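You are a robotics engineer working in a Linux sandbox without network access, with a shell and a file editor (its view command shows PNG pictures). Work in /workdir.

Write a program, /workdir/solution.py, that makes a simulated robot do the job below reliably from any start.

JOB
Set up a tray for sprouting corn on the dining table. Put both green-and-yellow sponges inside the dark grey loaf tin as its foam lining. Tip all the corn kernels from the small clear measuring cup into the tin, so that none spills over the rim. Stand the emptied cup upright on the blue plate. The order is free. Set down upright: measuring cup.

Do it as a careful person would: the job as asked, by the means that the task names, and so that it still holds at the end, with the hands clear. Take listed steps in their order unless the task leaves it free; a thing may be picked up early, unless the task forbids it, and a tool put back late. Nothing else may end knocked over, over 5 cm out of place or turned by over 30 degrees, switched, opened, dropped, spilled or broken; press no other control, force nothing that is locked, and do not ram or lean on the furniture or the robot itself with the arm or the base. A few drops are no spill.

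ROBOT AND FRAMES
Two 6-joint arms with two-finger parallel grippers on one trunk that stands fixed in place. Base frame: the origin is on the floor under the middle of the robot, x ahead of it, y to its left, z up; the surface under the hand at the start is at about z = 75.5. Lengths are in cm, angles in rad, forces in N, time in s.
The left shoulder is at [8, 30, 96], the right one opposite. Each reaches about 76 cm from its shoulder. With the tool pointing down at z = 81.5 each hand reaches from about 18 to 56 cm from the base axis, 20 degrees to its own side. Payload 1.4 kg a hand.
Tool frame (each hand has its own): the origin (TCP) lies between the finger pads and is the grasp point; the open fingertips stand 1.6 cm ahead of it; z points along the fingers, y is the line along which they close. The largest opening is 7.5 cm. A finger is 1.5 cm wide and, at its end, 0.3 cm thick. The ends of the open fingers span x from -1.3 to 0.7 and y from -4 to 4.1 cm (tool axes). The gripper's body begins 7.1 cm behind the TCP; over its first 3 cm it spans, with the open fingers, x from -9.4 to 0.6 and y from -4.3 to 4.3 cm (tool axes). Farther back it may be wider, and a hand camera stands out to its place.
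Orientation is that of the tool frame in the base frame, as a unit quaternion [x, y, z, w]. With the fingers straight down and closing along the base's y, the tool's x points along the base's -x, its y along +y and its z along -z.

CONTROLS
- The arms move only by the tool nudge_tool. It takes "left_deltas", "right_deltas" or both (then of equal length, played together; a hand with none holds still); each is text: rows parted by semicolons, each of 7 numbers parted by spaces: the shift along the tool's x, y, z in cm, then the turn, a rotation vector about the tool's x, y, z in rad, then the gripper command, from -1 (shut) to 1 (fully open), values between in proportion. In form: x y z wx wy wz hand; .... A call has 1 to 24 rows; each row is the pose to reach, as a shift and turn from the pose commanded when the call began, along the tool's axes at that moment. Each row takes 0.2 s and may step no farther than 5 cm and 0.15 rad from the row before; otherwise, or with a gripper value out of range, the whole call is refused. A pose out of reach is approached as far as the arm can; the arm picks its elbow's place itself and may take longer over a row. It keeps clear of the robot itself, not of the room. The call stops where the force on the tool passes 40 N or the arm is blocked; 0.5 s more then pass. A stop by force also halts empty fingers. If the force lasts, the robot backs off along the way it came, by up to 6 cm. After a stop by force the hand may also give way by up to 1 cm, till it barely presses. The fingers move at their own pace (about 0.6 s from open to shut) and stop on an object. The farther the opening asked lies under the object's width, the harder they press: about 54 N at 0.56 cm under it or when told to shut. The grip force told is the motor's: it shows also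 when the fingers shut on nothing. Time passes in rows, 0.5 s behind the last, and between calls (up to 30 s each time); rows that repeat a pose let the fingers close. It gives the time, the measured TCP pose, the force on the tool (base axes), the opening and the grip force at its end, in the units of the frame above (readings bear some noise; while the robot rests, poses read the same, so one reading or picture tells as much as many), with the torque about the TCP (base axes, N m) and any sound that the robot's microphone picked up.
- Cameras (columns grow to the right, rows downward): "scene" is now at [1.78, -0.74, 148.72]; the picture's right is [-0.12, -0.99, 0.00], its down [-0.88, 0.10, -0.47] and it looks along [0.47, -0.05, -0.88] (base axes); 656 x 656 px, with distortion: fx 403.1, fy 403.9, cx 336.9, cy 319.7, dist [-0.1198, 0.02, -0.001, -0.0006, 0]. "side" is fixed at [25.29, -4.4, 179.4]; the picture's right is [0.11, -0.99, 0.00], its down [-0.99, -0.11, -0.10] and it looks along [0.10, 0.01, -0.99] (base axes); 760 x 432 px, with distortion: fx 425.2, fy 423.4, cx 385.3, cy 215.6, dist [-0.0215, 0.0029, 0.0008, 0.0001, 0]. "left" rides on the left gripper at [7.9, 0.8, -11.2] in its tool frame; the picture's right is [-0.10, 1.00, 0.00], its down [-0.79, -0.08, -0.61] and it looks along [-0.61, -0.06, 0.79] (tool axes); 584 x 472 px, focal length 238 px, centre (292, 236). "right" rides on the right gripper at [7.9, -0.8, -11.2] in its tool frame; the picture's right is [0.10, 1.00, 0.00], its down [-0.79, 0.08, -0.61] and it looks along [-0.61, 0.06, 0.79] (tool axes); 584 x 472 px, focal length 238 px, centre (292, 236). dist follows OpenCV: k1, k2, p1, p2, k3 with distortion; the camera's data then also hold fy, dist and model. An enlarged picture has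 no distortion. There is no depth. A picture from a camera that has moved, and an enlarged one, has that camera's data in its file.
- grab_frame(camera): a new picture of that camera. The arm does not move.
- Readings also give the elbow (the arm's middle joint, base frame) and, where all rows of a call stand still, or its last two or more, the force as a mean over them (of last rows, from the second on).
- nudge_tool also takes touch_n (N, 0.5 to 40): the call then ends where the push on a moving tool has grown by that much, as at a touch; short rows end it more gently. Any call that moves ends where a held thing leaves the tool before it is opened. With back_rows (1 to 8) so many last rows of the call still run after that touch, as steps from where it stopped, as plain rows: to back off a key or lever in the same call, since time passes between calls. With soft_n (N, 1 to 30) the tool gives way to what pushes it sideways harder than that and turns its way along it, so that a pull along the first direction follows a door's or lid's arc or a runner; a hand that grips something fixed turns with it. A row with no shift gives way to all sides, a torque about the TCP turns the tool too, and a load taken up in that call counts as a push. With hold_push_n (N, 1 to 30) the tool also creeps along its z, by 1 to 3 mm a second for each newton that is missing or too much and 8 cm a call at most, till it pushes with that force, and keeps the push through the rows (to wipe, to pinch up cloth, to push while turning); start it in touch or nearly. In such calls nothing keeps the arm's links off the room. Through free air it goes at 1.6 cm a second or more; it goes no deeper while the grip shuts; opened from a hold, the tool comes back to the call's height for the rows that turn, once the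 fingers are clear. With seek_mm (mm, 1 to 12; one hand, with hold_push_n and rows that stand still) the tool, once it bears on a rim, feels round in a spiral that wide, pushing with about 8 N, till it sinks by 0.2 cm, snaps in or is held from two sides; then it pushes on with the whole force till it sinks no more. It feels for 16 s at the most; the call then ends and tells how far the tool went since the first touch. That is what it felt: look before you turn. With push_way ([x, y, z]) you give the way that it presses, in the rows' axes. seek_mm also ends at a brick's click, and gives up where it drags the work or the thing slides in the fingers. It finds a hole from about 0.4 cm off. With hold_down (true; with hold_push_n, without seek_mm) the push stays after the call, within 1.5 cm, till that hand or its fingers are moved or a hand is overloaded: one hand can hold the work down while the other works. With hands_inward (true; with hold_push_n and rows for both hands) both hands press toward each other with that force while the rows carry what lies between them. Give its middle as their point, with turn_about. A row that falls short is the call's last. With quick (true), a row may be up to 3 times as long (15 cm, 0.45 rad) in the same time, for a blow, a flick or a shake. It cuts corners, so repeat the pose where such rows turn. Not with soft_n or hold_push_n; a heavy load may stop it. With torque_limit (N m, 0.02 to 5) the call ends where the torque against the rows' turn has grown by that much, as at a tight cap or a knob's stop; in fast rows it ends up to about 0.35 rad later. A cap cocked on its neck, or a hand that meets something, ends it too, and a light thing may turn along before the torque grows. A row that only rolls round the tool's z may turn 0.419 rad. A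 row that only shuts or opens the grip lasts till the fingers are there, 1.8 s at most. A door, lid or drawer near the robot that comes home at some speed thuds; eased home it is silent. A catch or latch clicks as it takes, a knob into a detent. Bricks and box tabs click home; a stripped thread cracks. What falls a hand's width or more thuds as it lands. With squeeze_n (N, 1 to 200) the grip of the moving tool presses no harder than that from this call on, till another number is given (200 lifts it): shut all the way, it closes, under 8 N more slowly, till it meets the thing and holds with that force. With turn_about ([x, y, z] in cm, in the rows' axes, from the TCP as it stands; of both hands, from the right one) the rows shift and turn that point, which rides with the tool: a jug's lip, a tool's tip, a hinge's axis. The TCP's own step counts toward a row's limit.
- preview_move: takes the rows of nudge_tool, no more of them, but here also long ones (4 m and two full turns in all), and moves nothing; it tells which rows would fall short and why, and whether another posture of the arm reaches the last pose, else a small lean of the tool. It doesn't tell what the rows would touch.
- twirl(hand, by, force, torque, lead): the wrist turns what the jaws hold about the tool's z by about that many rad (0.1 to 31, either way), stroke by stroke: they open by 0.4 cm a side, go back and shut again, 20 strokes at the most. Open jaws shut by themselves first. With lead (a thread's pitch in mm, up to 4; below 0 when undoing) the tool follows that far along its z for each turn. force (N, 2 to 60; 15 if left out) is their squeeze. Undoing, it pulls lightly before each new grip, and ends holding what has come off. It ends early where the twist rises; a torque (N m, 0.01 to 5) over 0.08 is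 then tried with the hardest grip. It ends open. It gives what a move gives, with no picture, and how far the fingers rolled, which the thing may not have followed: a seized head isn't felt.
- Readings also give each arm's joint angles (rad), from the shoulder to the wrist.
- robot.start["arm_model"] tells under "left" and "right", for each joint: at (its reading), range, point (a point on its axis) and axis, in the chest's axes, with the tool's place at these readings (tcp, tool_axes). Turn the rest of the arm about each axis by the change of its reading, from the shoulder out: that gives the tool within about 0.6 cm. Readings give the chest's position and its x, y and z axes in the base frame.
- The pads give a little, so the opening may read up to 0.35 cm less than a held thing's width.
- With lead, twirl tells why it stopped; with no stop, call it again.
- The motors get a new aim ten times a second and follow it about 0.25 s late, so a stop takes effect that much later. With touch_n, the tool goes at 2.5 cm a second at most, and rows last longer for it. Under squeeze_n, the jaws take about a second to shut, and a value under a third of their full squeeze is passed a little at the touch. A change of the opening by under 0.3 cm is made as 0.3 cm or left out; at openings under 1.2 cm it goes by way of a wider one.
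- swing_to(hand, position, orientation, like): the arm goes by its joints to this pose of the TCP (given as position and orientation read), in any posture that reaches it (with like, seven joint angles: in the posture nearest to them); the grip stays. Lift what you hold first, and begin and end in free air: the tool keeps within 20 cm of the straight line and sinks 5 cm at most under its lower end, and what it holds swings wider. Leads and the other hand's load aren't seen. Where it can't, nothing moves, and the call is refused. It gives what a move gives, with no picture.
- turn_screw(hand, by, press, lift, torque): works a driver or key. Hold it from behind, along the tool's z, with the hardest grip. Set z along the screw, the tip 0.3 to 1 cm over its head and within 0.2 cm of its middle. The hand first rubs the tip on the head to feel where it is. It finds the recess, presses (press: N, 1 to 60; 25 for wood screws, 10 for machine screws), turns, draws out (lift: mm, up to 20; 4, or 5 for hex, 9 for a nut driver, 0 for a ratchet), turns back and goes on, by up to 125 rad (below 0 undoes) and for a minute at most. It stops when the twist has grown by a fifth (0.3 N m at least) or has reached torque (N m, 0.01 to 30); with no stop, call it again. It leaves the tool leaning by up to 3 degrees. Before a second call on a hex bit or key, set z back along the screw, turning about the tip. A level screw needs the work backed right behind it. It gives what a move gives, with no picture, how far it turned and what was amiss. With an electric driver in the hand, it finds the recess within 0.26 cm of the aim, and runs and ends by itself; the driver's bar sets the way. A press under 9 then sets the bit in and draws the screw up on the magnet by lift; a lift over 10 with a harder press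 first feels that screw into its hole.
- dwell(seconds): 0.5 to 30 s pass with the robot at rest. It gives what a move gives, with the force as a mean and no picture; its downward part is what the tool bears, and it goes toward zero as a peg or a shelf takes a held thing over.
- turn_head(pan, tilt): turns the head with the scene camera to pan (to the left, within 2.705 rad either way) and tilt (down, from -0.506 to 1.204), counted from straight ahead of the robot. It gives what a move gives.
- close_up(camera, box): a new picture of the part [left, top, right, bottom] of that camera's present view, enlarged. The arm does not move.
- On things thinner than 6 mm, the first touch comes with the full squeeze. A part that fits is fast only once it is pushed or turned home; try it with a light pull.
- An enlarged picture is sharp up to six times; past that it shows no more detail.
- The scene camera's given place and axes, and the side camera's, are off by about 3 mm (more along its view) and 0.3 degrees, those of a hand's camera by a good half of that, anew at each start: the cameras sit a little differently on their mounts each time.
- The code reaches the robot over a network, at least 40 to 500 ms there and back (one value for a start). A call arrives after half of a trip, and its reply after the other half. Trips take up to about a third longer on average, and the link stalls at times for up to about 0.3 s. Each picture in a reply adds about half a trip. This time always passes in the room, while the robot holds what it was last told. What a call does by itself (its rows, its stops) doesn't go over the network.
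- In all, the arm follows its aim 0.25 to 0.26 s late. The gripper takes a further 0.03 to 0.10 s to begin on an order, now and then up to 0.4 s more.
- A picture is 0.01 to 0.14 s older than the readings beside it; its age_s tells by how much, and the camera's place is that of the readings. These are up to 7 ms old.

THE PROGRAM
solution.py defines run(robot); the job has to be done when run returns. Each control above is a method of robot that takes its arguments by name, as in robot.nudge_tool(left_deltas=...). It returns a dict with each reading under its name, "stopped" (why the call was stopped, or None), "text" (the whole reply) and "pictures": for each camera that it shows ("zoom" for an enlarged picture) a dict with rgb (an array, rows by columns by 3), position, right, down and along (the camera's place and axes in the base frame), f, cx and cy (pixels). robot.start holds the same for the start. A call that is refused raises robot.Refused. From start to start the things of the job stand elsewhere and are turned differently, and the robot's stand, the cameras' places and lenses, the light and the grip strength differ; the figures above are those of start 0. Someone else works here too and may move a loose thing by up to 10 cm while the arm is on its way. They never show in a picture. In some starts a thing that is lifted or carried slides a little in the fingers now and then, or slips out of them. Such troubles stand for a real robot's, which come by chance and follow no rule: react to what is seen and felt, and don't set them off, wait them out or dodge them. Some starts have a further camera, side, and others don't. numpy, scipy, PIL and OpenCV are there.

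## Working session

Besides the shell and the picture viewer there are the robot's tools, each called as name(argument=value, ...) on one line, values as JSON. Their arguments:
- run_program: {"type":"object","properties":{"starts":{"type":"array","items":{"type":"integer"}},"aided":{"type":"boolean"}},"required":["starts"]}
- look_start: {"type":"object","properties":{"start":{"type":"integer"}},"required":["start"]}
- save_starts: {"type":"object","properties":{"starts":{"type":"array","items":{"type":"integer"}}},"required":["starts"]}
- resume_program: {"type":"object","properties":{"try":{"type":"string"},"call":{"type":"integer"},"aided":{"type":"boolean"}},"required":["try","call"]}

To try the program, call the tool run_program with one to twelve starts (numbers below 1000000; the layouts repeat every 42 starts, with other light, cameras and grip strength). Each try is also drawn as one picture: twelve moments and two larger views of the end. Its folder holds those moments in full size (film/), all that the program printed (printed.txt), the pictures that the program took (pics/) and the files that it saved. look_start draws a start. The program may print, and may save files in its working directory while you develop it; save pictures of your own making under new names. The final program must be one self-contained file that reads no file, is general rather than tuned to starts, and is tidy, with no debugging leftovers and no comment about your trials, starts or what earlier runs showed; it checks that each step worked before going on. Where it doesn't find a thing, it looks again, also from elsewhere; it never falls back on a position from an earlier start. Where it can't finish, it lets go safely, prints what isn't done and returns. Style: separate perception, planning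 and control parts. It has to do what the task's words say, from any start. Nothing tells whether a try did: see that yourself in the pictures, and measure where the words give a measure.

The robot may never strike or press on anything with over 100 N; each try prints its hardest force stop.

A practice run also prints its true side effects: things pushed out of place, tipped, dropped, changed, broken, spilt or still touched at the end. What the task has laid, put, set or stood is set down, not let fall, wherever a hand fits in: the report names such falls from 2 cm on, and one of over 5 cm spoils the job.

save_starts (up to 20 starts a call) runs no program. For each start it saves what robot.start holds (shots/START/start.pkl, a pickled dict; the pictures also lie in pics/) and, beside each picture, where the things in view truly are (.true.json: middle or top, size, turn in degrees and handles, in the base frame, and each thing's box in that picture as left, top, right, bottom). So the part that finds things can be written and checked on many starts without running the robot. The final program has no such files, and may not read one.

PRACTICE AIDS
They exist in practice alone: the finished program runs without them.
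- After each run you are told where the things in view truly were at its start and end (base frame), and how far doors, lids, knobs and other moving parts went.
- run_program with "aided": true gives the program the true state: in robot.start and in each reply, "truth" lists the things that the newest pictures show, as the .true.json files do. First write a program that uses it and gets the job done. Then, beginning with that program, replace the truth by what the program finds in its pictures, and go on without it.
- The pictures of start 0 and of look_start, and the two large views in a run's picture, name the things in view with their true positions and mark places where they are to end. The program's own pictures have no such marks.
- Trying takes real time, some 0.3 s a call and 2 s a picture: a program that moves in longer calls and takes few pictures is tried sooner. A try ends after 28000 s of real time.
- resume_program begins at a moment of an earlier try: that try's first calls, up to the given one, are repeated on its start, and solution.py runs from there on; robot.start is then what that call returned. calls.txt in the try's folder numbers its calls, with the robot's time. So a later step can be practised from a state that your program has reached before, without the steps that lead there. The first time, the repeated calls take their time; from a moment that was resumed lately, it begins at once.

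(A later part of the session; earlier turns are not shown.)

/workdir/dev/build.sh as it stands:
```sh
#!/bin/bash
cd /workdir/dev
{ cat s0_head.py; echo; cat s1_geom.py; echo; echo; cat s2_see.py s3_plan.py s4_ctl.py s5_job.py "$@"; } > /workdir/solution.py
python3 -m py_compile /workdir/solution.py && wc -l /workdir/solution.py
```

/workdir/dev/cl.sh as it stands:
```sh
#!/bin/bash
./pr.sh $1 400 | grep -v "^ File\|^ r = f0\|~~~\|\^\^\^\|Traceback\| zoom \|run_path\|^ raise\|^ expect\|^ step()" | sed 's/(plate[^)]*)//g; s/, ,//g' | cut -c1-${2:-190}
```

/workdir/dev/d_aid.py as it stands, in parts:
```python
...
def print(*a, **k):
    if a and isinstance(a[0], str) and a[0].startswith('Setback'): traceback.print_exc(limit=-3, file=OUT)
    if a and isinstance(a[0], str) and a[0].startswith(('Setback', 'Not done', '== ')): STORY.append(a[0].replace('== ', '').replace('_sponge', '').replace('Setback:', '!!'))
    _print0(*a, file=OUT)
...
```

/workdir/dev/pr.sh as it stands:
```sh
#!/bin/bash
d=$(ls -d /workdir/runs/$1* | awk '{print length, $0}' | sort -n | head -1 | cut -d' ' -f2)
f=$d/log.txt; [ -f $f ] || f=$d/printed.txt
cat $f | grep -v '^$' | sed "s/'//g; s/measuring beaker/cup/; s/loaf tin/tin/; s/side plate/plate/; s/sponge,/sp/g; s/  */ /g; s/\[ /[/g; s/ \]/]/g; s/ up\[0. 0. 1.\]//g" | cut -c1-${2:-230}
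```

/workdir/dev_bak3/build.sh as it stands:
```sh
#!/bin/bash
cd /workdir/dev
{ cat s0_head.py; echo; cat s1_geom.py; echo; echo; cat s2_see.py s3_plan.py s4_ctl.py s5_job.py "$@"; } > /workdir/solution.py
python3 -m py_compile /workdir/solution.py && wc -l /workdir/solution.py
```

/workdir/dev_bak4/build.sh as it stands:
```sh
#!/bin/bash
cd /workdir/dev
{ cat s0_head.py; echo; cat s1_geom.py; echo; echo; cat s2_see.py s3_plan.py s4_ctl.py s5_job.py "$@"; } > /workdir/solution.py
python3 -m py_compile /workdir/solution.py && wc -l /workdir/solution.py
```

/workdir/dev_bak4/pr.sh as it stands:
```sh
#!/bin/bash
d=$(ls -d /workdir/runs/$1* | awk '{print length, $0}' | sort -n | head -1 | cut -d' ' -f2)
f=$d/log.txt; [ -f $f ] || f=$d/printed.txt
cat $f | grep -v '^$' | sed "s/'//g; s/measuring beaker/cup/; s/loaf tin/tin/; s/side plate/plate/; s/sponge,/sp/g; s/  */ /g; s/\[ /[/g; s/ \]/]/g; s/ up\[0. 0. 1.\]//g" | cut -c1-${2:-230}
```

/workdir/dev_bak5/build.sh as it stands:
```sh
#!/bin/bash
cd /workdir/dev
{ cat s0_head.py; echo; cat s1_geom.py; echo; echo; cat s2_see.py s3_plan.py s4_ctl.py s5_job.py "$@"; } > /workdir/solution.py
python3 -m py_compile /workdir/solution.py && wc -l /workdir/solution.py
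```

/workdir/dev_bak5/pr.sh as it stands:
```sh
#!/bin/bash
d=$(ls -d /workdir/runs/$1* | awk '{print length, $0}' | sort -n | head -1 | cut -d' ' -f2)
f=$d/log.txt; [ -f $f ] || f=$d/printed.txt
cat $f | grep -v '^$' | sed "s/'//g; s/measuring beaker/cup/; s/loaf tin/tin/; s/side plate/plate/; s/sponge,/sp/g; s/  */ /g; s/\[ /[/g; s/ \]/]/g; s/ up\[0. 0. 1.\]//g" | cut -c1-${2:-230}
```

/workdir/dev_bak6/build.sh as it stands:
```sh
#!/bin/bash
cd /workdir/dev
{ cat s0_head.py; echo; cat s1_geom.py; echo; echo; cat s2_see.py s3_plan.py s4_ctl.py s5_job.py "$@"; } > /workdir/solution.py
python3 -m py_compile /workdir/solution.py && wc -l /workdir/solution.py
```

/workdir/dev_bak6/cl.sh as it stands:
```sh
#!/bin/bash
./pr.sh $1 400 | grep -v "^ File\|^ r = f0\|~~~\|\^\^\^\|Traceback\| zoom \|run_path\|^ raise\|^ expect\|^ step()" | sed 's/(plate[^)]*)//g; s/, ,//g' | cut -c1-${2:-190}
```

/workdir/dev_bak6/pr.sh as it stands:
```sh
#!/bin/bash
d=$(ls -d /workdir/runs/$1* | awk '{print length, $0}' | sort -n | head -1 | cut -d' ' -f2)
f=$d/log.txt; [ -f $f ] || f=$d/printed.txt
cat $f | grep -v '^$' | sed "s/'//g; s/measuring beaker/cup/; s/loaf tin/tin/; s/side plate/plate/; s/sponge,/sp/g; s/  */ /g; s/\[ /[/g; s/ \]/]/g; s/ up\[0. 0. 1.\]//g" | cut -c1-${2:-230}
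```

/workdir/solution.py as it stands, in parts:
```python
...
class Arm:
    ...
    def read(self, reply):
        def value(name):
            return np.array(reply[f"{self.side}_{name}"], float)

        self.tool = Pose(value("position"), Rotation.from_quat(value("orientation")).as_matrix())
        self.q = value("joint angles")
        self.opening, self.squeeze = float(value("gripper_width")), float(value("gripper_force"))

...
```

```bash
cd /workdir/dev; ./cl.sh 054_*339 215 | sed 's/(tin[^)]*)//; s/(cup[^)]*)//; s/ gf[0-9.]*//' | awk '/== lay/{n++} n==2' | grep -v "scene tin" | head -40
```

```text
== lay_sponge ([-1.11 0. 2.2] yaw-0 up[-0.72 0. -0.7])
 t164.8 left n21 at[62.98 -4.64 92.57] off[0.07 0.2 0.82] [-0.3 -0.5 -0.1] F[-1.5 1.7 0.] w4.94 room0.19
 shot 47 left held_sponge [(sp [59.4, -13.0, 78.0], 79.9, 132), , (sp [64.3, -6.1, 92.1], 94.3, -55), , ]
 fits [(0.93, 0.26), (0.64, 0.26)]
 -> held_sponge (0.1s) [-1.29 0. 2.4] yaw-0 up[-0.71 0. -0.7]
 fits [(0.98, 0.79), (0.98, 0.79)]
 shot 49 left tin [(sp [59.4, -13.0, 78.0], 79.9, 132), , (sp [64.2, -6.1, 92.0], 94.2, -55), , ]
 -> tin (0.2s) seen [63.23 -10.52 75.85] yaw41 up[-0.01 0.01 1.] upright [63.06 -10.43 75.81] shift [-0.12 -0.18 0.31] moved False
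 t168.8 left n12 at[63.98 -5.65 86.98] off[-0.14 0.38 0.37] [-0.1 0.3 -0.5] F[-9.6 5.4 0.9] w4.94 room0.14
 shot 50 left held_sponge [(sp [59.4, -13.0, 78.0], 79.9, 132), , (sp [65.3, -7.0, 86.5], 88.6, -53), , ]
 fits [(0.98, 0.26), (0.69, 0.26)]
 -> held_sponge (0.1s) [-1.33 0. 2.36] yaw-0 up[-0.71 0. -0.7]
 fits [(0.98, 0.65), (0.94, 0.65)]
 shot 52 left tin [(sp [59.4, -13.0, 78.0], 79.9, 132), , (sp [65.3, -7.0, 86.5], 88.6, -54), , ]
 -> tin (0.2s) seen [63.15 -10.66 75.93] yaw41 up[-0.02 0.01 1.] upright [62.98 -10.53 75.89] shift [-0.2 -0.28 0.39] moved False
 t171.3 left n4 at[64.39 -5.99 86.22] off[0.13 0.32 0.42] [-0. -0. -0.3] F[-3.9 2.8 0.1] w4.94 room0.20
 shot 53 left held_sponge [(sp [59.4, -13.0, 78.0], 79.9, 132), , (sp [65.8, -7.3, 85.7], 88.0, -53), , ]
 fits [(0.93, 0.26), (0.74, 0.26)]
 -> held_sponge (0.1s) [-1.3 0. 2.35] yaw-0 up[-0.71 0. -0.7]
 fits [(0.98, 0.62), (0.92, 0.62)]
 shot 55 left tin [(sp [59.4, -13.0, 78.0], 79.9, 132), , (sp [65.8, -7.3, 85.7], 88.0, -53), , ]
 -> tin (0.2s) seen [63.15 -10.71 75.95] yaw42 up[-0.02 0.01 1.] upright [62.96 -10.6 75.93] shift [-0.21 -0.35 0.43] moved False
 t174.2 left n6 at[64.23 -6.19 84.42] off[0.25 0.15 0.83] [-0.4 -0.5 -0.4] F[8.9 -3.8 0.9] w4.94 room0.29
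 t176.0 left n6 at[64.03 -6.07 81.78] off[0.17 0.1 0.8] [-0.2 -0.6 -0.3] F[-3.1 1.2 2.3] w4.94 room0.33
 t177.3 left n3 at[64.18 -6.19 81.57] off[0.32 -0.02 1.39] [-0.6 -1.3 -0.3] F[-2.6 2.2 2.5] w4.94 room0.34
 t178.6 left n3 at[64.43 -6.35 81.41] off[0.57 -0.18 2.03] [-1.2 -1.9 -0.4] F[-4.6 1.9 2.9] w4.94 room0.34
 t180.0 left n4 at[64.41 -6.37 81.45] off[0.55 -0.2 0.84] [-1.1 -1.9 -0.2] F[-9.5 5.6 0.6] w4.94 room0.33
== release_sponge ([-1.3 0. 2.35] yaw-0 up[-0.71 0. -0.7])
 t181.1 left n2 at[64.44 -6.34 81.46] off[0.58 -0.17 0.85] [-1.1 -1.9 -0.2] F[-2.8 2.2 0.2] w4.94 room0.33
 t182.2 left n1 at[64.42 -6.3 81.45] off[0.56 -0.13 0.84] [-1.1 -1.8 -0.2] F[-4.3 2.4 0.] w7.03 room0.33
 t184.0 left n6 at[64.24 -6.12 82.05] off[-0.18 0.18 -1.2] [0.3 0.8 0.] F[9. -4.9 -2.4] w7.03 room0.32
 t185.9 left n1 at[64.22 -6.02 81.94] off[-0.2 0.28 -1.31] [0.5 0.9 0.1] F[0.2 -0.6 0.] w7.49 room0.32
 t189.0 left n12 at[64.17 -5.94 87.94] off[-0.05 0.08 -1.] [0.4 0.8 0.] F[-1.2 0.4 -0.8] w7.49 room0.14
 shot 56 left sponge_in_hand [(sp [59.4, -13.0, 78.0], 79.9, 132), , (sp [65.9, -7.4, 78.0], 79.9, -49), , ]
 -> sponge_in_hand (0.0s) False
 t194.9 left n29 at[35.64 34.99 132.9] off[0.03 -0.06 0.26] [0.4 -0.3 -0.4] F[-0.6 1.6 -4.4] w7.49 room0.55
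 t196.6 left n5 at[27.61 44.71 133.33] off[0.15 0.02 0.24] [0.5 -0. -0.4] F[1.1 -1.9 1.3] w7.49 room0.52
 shot 57 scene survey [(sp [59.4, -13.0, 78.0], 79.9, 132), , (sp [65.9, -7.4, 78.0], 79.9, -49), , ]
 -> survey (1.5s) tin [63.18 -10.27 75.5] yaw40 | plate [33.82 -18.52 75.5] yaw-1 | cup [52.18 -26.22 75.5] yaw0 corn True | sp [66.55 -7.85 77.63] yaw133 up[-0.05 -0.03 1.] | sp [59.94 -13.44 77.76] yaw133 up[-0.06
== take_cup ([-0.3 0. 5.3] yaw180 up[0.88 0. -0.47], [52.18 -26.22 75.5] yaw60)
```

```bash
cd /workdir/dev; ./build.sh; cmp /workdir/solution.py /workdir/runs/053_start381/solution.py && echo identical; python3 - <<'EOF'
import ast,re,collections
src=open('/workdir/solution.py').read(); t=ast.parse(src)
used=collections.Counter()
for n in ast.walk(t):
    if isinstance(n,ast.Name) and isinstance(n.ctx,ast.Load): used[n.id]+=1
    if isinstance(n,ast.Attribute) and isinstance(n.ctx,ast.Load): used[n.attr]+=1
defs=set()
for n in ast.walk(t):
    if isinstance(n,(ast.FunctionDef,ast.ClassDef)): defs.add(n.name)
    if isinstance(n,ast.Name) and isinstance(n.ctx,ast.Store): defs.add(n.id)
    if isinstance(n,ast.Attribute) and isinstance(n.ctx,ast.Store): defs.add(n.attr)
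    if isinstance(n,ast.alias): defs.add(n.asname or n.name)
print('unused:',[d for d in defs if not used[d] and not d.startswith('_')])
for f in ast.walk(t):
    if isinstance(f,ast.FunctionDef):
        loads={n.id for n in ast.walk(f) if isinstance(n,ast.Name) and isinstance(n.ctx,ast.Load)}
        st={n.id for n in ast.walk(f) if isinstance(n,ast.Name) and isinstance(n.ctx,ast.Store)}|{a.arg for a in f.args.args}
        u=st-loads-{'_','self'}
        if u: print(f.name,u)
EOF
grep -n "print(\|open(\|truth\|pickle" /workdir/solution.py; grep -n -i "#.*\(trial\|layout\|earlier\|run \)" /workdir/solution.py
```

```text
1957 /workdir/solution.py
identical
unused: []
1663:                print(f"Setback: {why}.")
1666:            print(f"Not done: {shortcoming}.")
```

run_program(starts=[1207,5531,9044,23873,48112,77459,130021,256790,391337,540866,702413,918275])

```text
start 1207: the program ran to its end; ended at 228 s after 158 calls; force stops 0; side effects: none; picture: runs/055_start1207/film.png
truly, at the start (base frame, cm): sponge middle [27.7, 28.7, 77.1]; loaf tin middle [46.4, 35.2, 79.0], turned -80.0 degrees; sponge middle [57.2, 58.7, 77.1]; measuring beaker middle [51.9, 17.2, 79.3], turned 88.0 degrees; side plate middle [32.0, 11.0, 76.6], turned -90.0 degrees; salt shaker middle [64.5, 19.3, 81.5], turned -90.0 degrees; serving turntable middle [67.0, 30.0, 77.7], turned to -0.0 degrees (shut 0.0, open 360.0); pepper shaker middle [69.7, 19.3, 81.5], turned -90.0 degrees; juice glass middle [55.0, 70.0, 80.0], turned -90.0 degrees
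truly, at the end (base frame, cm): sponge middle [45.6, 39.7, 78.0]; loaf tin middle [46.4, 35.2, 79.0], turned -80.0 degrees; sponge middle [47.3, 30.2, 78.0]; measuring beaker middle [32.0, 10.6, 79.8], turned -47.0 degrees; side plate middle [32.0, 11.0, 76.6], turned -90.0 degrees
truly, parts that move: serving turntable turns from 0 (shut) to 360 (open) degrees: -0 at the start, -0 to -0 on the way, -0 at the end

start 5531: the program ran to its end; ended at 167 s after 124 calls; force stops 0; side effects: none; picture: runs/055_start5531/film.png
truly, at the start (base frame, cm): sponge middle [32.2, 26.6, 77.1]; loaf tin middle [51.3, 38.8, 79.0], turned -82.0 degrees; sponge middle [50.1, 59.4, 77.1]; measuring beaker middle [56.1, 18.9, 79.3], turned 54.0 degrees; side plate middle [38.0, 10.5, 76.6], turned -85.0 degrees; salt shaker middle [69.5, 19.3, 81.5], turned -90.0 degrees; serving turntable middle [72.0, 30.0, 77.7], turned to -0.0 degrees (shut 0.0, open 360.0); pepper shaker middle [74.7, 19.3, 81.5], turned -90.0 degrees
truly, at the end (base frame, cm): sponge middle [50.7, 43.4, 78.0]; loaf tin middle [51.3, 38.8, 79.0], turned -82.0 degrees; sponge middle [51.9, 34.7, 78.1]; measuring beaker middle [38.4, 10.8, 79.8], turned 45.0 degrees; side plate middle [38.0, 10.5, 76.6], turned -85.0 degrees
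truly, parts that move: serving turntable turns from 0 (shut) to 360 (open) degrees: -0 at the start, -0 to -0 on the way, -0 at the end

start 9044: the program ran to its end; ended at 175 s after 127 calls; force stops 0; side effects: none; picture: runs/055_start9044/film.png
truly, at the start (base frame, cm): sponge middle [26.9, 33.2, 77.1]; loaf tin middle [46.3, 44.1, 79.0], turned -87.0 degrees; sponge middle [48.8, 64.7, 77.1]; measuring beaker middle [49.7, 23.1, 79.3], turned -84.0 degrees; side plate middle [31.8, 14.7, 76.6], turned 13.0 degrees; salt shaker middle [64.5, 24.3, 81.5], turned -90.0 degrees; serving turntable middle [67.0, 35.0, 77.7], turned to -0.0 degrees (shut 0.0, open 360.0); pepper shaker middle [69.7, 24.3, 81.5], turned -90.0 degrees
truly, at the end (base frame, cm): sponge middle [46.0, 48.7, 78.0]; loaf tin middle [46.3, 44.1, 79.0], turned -87.0 degrees; sponge middle [46.5, 40.0, 78.1]; measuring beaker middle [32.1, 14.0, 79.8], turned -145.0 degrees; side plate middle [31.8, 14.7, 76.6], turned 13.0 degrees
truly, parts that move: serving turntable turns from 0 (shut) to 360 (open) degrees: -0 at the start, -0 to -0 on the way, -0 at the end

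start 23873: the program ran to its end; ended at 289 s after 174 calls; force stops 0; side effects: none; picture: runs/055_start23873/film.png
truly, at the start (base frame, cm): sponge middle [47.4, 3.0, 77.1]; loaf tin middle [60.9, -4.7, 79.0], turned 52.0 degrees; sponge middle [73.7, 13.3, 77.1]; measuring beaker middle [50.9, -25.2, 79.3], turned -86.0 degrees; side plate middle [29.9, -11.5, 76.6], turned -141.0 degrees; salt shaker middle [59.3, -32.0, 81.5], turned -135.0 degrees; pepper shaker middle [62.9, -35.6, 81.5], turned -135.0 degrees; serving turntable middle [68.6, -26.2, 77.7], turned to -0.0 degrees (shut 0.0, open 360.0)
truly, at the end (base frame, cm): sponge middle [63.7, -1.1, 78.0]; loaf tin middle [60.9, -4.7, 79.0], turned 52.0 degrees; sponge middle [58.2, -8.1, 78.1]; measuring beaker middle [29.1, -11.5, 79.8], turned -60.0 degrees; side plate middle [29.9, -11.5, 76.6], turned -141.0 degrees
truly, parts that move: serving turntable turns from 0 (shut) to 360 (open) degrees: -0 at the start, -0 to -0 on the way, -0 at the end

start 48112: the program ran to its end; ended at 195 s after 145 calls; force stops 0; side effects: none; picture: runs/055_start48112/film.png
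truly, at the start (base frame, cm): sponge middle [35.2, 39.9, 77.1]; loaf tin middle [53.7, 38.4, 79.0], turned -94.0 degrees; sponge middle [57.9, 58.2, 77.1]; measuring beaker middle [58.3, 19.0, 79.3], turned -142.0 degrees; side plate middle [37.0, 11.0, 76.6], turned -90.0 degrees; salt shaker middle [69.5, 19.3, 81.5], turned -90.0 degrees; serving turntable middle [72.0, 30.0, 77.7], turned to -0.0 degrees (shut 0.0, open 360.0); pepper shaker middle [74.7, 19.3, 81.5], turned -90.0 degrees
truly, at the end (base frame, cm): sponge middle [54.0, 42.8, 77.9]; loaf tin middle [53.7, 38.4, 79.0], turned -94.0 degrees; sponge middle [53.3, 33.5, 78.1]; measuring beaker middle [36.9, 10.3, 79.8], turned 114.0 degrees; side plate middle [37.0, 11.0, 76.6], turned -90.0 degrees
truly, parts that move: serving turntable turns from 0 (shut) to 360 (open) degrees: -0 at the start, -0 to -0 on the way, -0 at the end

start 77459: the program ran to its end; ended at 166 s after 130 calls; force stops 0; side effects: none; picture: runs/055_start77459/film.png
truly, at the start (base frame, cm): sponge middle [26.5, 44.6, 77.1]; loaf tin middle [44.0, 42.0, 79.0], turned -90.0 degrees; sponge middle [47.6, 62.4, 77.1]; measuring beaker middle [50.9, 23.2, 79.3], turned 131.0 degrees; side plate middle [30.1, 15.3, 76.6], turned 176.0 degrees; salt shaker middle [64.5, 24.3, 81.5], turned -90.0 degrees; serving turntable middle [67.0, 35.0, 77.7], turned to -0.0 degrees (shut 0.0, open 360.0); pepper shaker middle [69.7, 24.3, 81.5], turned -90.0 degrees
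truly, at the end (base frame, cm): sponge middle [44.0, 46.9, 77.8]; loaf tin middle [44.0, 42.0, 79.0], turned -90.0 degrees; sponge middle [44.0, 38.5, 78.1]; measuring beaker middle [30.2, 15.4, 79.8], turned -1.0 degrees; side plate middle [30.1, 15.3, 76.6], turned 175.0 degrees
truly, parts that move: serving turntable turns from 0 (shut) to 360 (open) degrees: -0 at the start, -0 to -0 on the way, -0 at the end

start 130021: the program ran to its end; ended at 267 s after 167 calls; force stops 0; side effects: none; picture: runs/055_start130021/film.png
truly, at the start (base frame, cm): sponge middle [27.7, 28.7, 77.1]; loaf tin middle [46.4, 35.2, 79.0], turned -80.0 degrees; sponge middle [57.2, 58.7, 77.1]; measuring beaker middle [51.9, 17.2, 79.3], turned 88.0 degrees; side plate middle [32.0, 11.0, 76.6], turned -90.0 degrees; salt shaker middle [64.5, 19.3, 81.5], turned -90.0 degrees; serving turntable middle [67.0, 30.0, 77.7], turned to -0.0 degrees (shut 0.0, open 360.0); pepper shaker middle [69.7, 19.3, 81.5], turned -90.0 degrees; juice glass middle [55.0, 70.0, 80.0], turned -90.0 degrees
truly, at the end (base frame, cm): sponge middle [45.5, 39.9, 78.1]; loaf tin middle [46.4, 35.2, 79.0], turned -80.0 degrees; sponge middle [47.2, 30.8, 78.1]; measuring beaker middle [32.2, 10.5, 79.8], turned -46.0 degrees; side plate middle [32.0, 11.0, 76.6], turned -90.0 degrees
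truly, parts that move: serving turntable turns from 0 (shut) to 360 (open) degrees: -0 at the start, -0 to -0 on the way, -0 at the end
Setback: a sponge did not come up with the hand.

start 256790: the program ran to its end; ended at 154 s after 125 calls; force stops 0; side effects: none; picture: runs/055_start256790/film.png
truly, at the start (base frame, cm): sponge middle [33.6, 40.2, 77.1]; loaf tin middle [49.0, 37.0, 79.0], turned -90.0 degrees; sponge middle [46.6, 60.2, 77.1]; measuring beaker middle [53.4, 19.3, 79.3], turned -19.0 degrees; side plate middle [36.3, 10.2, 76.6], turned -16.0 degrees; salt shaker middle [69.5, 19.3, 81.5], turned -90.0 degrees; serving turntable middle [72.0, 30.0, 77.7], turned to -0.0 degrees (shut 0.0, open 360.0); pepper shaker middle [74.7, 19.3, 81.5], turned -90.0 degrees
truly, at the end (base frame, cm): sponge middle [49.0, 41.2, 78.1]; loaf tin middle [49.0, 37.0, 79.0], turned -90.0 degrees; sponge middle [49.0, 32.4, 78.1]; measuring beaker middle [36.4, 9.5, 79.8], turned -118.0 degrees; side plate middle [36.3, 10.2, 76.6], turned -16.0 degrees
truly, parts that move: serving turntable turns from 0 (shut) to 360 (open) degrees: -0 at the start, -0 to -0 on the way, -0 at the end

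start 391337: the program ran to its end; ended at 249 s after 147 calls; force stops 0; side effects: none; picture: runs/055_start391337/film.png
truly, at the start (base frame, cm): sponge middle [49.1, 8.3, 77.1]; loaf tin middle [57.3, -4.9, 79.0], turned -135.0 degrees; sponge middle [75.6, 11.9, 77.1]; measuring beaker middle [48.4, -21.3, 79.3], turned -82.0 degrees; side plate middle [29.6, -15.1, 76.6], turned 54.0 degrees; salt shaker middle [59.3, -32.0, 81.5], turned -135.0 degrees; pepper shaker middle [62.9, -35.6, 81.5], turned -135.0 degrees; serving turntable middle [68.6, -26.2, 77.7], turned to -0.0 degrees (shut 0.0, open 360.0)
truly, at the end (base frame, cm): sponge middle [54.2, -8.1, 78.1]; loaf tin middle [57.3, -5.0, 79.0], turned -135.0 degrees; sponge middle [60.6, -1.7, 78.0]; measuring beaker middle [29.4, -15.5, 79.8], turned -87.0 degrees; side plate middle [29.6, -15.1, 76.6], turned 54.0 degrees
truly, parts that move: serving turntable turns from 0 (shut) to 360 (open) degrees: -0 at the start, -0 to -0 on the way, -0 at the end

start 540866: the program ran to its end; ended at 164 s after 126 calls; force stops 0; side effects: none; picture: runs/055_start540866/film.png
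truly, at the start (base frame, cm): sponge middle [33.5, 31.4, 77.1]; loaf tin middle [49.0, 37.0, 79.0], turned -90.0 degrees; sponge middle [53.2, 58.9, 77.1]; measuring beaker middle [56.6, 18.2, 79.3], turned -74.0 degrees; side plate middle [35.5, 12.1, 76.6], turned -10.0 degrees; salt shaker middle [69.5, 19.3, 81.5], turned -90.0 degrees; serving turntable middle [72.0, 30.0, 77.7], turned to -0.0 degrees (shut 0.0, open 360.0); pepper shaker middle [74.7, 19.3, 81.5], turned -90.0 degrees
truly, at the end (base frame, cm): sponge middle [49.0, 41.8, 78.1]; loaf tin middle [49.0, 37.0, 79.0], turned -90.0 degrees; sponge middle [49.0, 33.2, 78.1]; measuring beaker middle [35.5, 12.5, 79.8], turned 171.0 degrees; side plate middle [35.5, 12.1, 76.6], turned -10.0 degrees
truly, parts that move: serving turntable turns from 0 (shut) to 360 (open) degrees: -0 at the start, -0 to -0 on the way, -0 at the end

start 702413: the program ran to its end; ended at 301 s after 178 calls; force stops 0; side effects: sponge was let fall 2 cm into its place; picture: runs/055_start702413/film.png
truly, at the start (base frame, cm): sponge middle [58.4, -7.2, 77.1]; loaf tin middle [57.0, -24.0, 79.0], turned -180.0 degrees; sponge middle [77.5, -29.1, 77.1]; measuring beaker middle [40.4, -27.7, 79.3], turned 94.0 degrees; side plate middle [31.0, -12.0, 76.6], turned -180.0 degrees; salt shaker middle [39.3, -44.5, 81.5], turned 180.0 degrees; pepper shaker middle [39.3, -49.7, 81.5], turned 180.0 degrees; serving turntable middle [50.0, -47.0, 77.7], turned to -0.0 degrees (shut 0.0, open 360.0)
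truly, at the end (base frame, cm): sponge middle [52.5, -24.0, 78.0]; loaf tin middle [57.0, -24.0, 79.0], turned -180.0 degrees; sponge middle [61.3, -23.9, 77.5]; measuring beaker middle [31.5, -11.2, 79.8], turned 148.0 degrees; side plate middle [31.0, -12.0, 76.6], turned 180.0 degrees
truly, parts that move: serving turntable turns from 0 (shut) to 360 (open) degrees: -0 at the start, -0 to -0 on the way, -0 at the end

start 918275: the program ran to its end; ended at 179 s after 123 calls; force stops 0; side effects: none; picture: runs/055_start918275/film.png
truly, at the start (base frame, cm): sponge middle [32.2, 26.6, 77.1]; loaf tin middle [51.3, 38.8, 79.0], turned -82.0 degrees; sponge middle [50.1, 59.4, 77.1]; measuring beaker middle [56.1, 18.9, 79.3], turned 54.0 degrees; side plate middle [38.0, 10.5, 76.6], turned -85.0 degrees; salt shaker middle [69.5, 19.3, 81.5], turned -90.0 degrees; serving turntable middle [72.0, 30.0, 77.7], turned to -0.0 degrees (shut 0.0, open 360.0); pepper shaker middle [74.7, 19.3, 81.5], turned -90.0 degrees
truly, at the end (base frame, cm): sponge middle [50.7, 43.4, 78.0]; loaf tin middle [51.3, 38.8, 79.0], turned -82.0 degrees; sponge middle [51.9, 34.7, 78.1]; measuring beaker middle [38.8, 10.0, 79.8], turned -59.0 degrees; side plate middle [38.0, 10.5, 76.6], turned -85.0 degrees
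truly, parts that move: serving turntable turns from 0 (shut) to 360 (open) degrees: -0 at the start, -0 to -0 on the way, -0 at the end
```

```bash
cd /workdir/dev; python3 endm.py 055; grep -c . /workdir/runs/05[0-35]_*/printed.txt | grep -v ":0"; cat /workdir/runs/05[0-35]_*/printed.txt | cut -c1-60 | sort | uniq -c
```

```text
/workdir/runs/050_start301/printed.txt:1
/workdir/runs/051_start321/printed.txt:1
/workdir/runs/051_start322/printed.txt:2
/workdir/runs/052_start332/printed.txt:1
/workdir/runs/053_start341/printed.txt:1
/workdir/runs/053_start364/printed.txt:1
/workdir/runs/055_start130021/printed.txt:1
      1 Setback: a sponge did not come up with the hand.
      3 Setback: a sponge is not where it was.
      2 Setback: the fingers did not get round a sponge.
      1 Setback: the left arm was stopped: stopped in row 3 (left ha
      1 Setback: the left arm was stopped: stopped in row 5 (left ha
```

View /tmp/a.png

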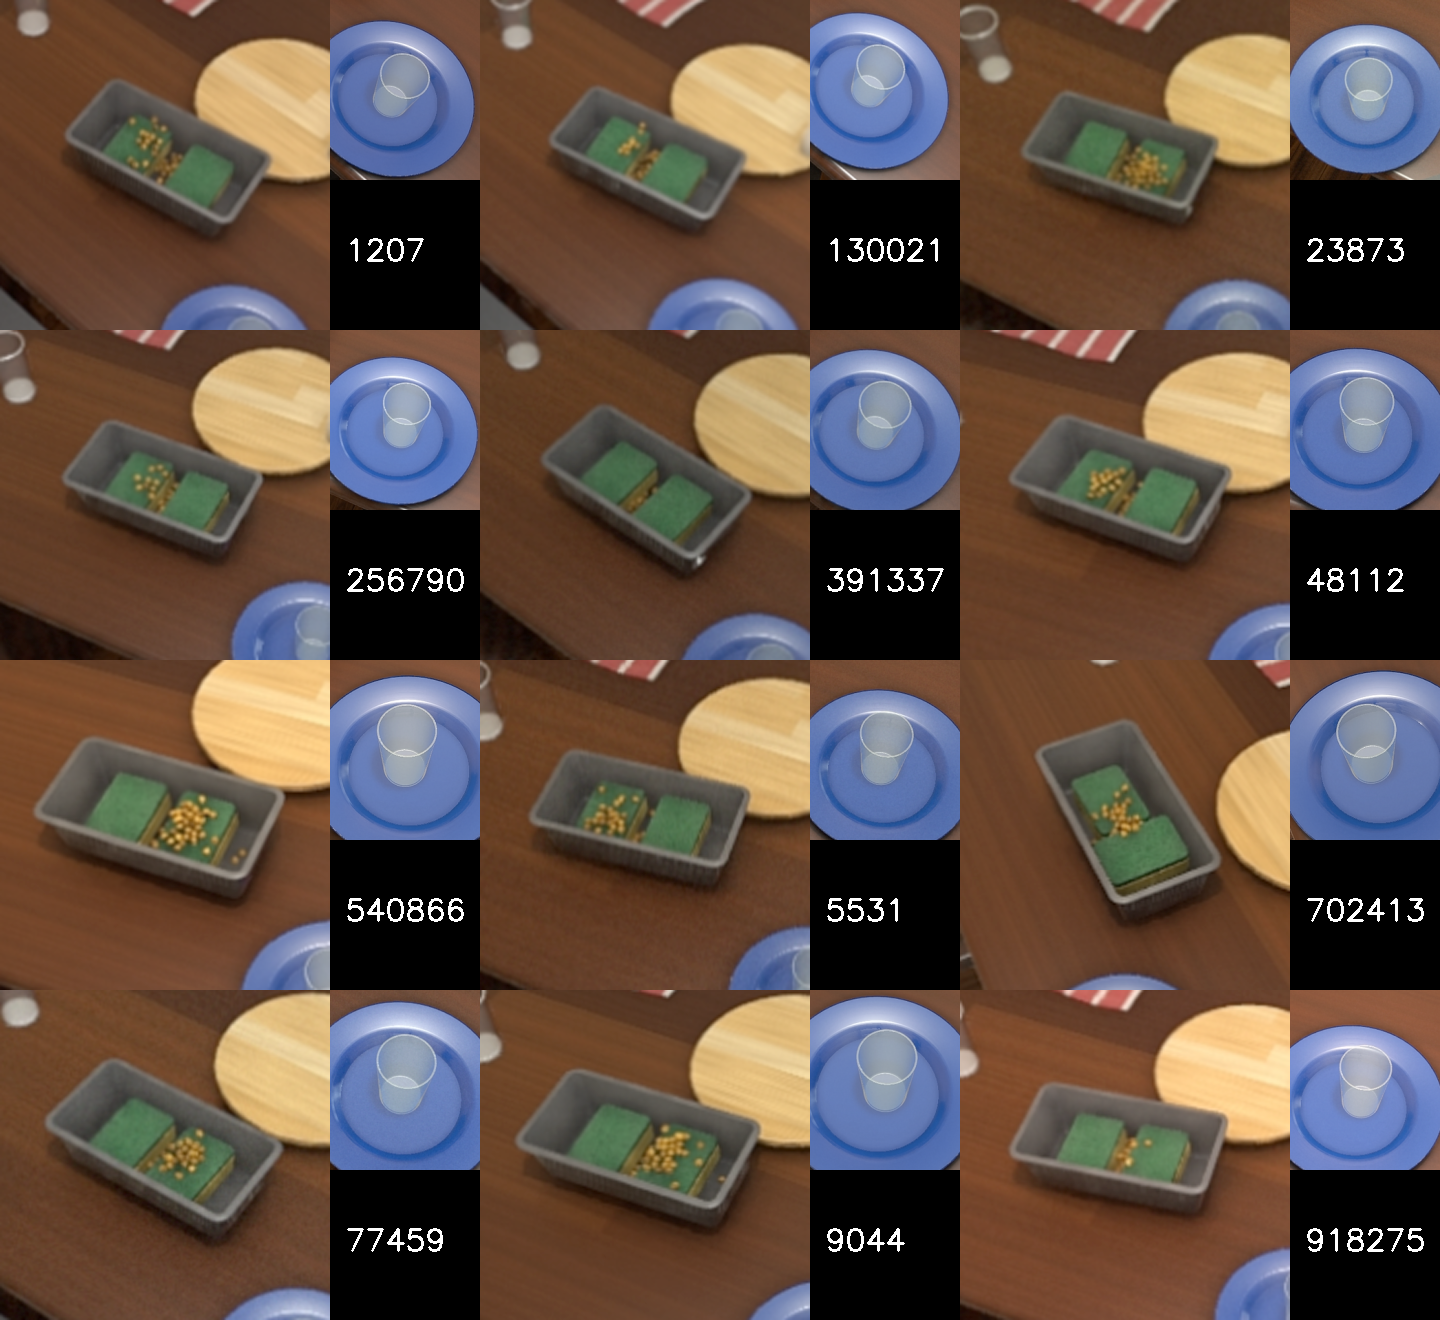

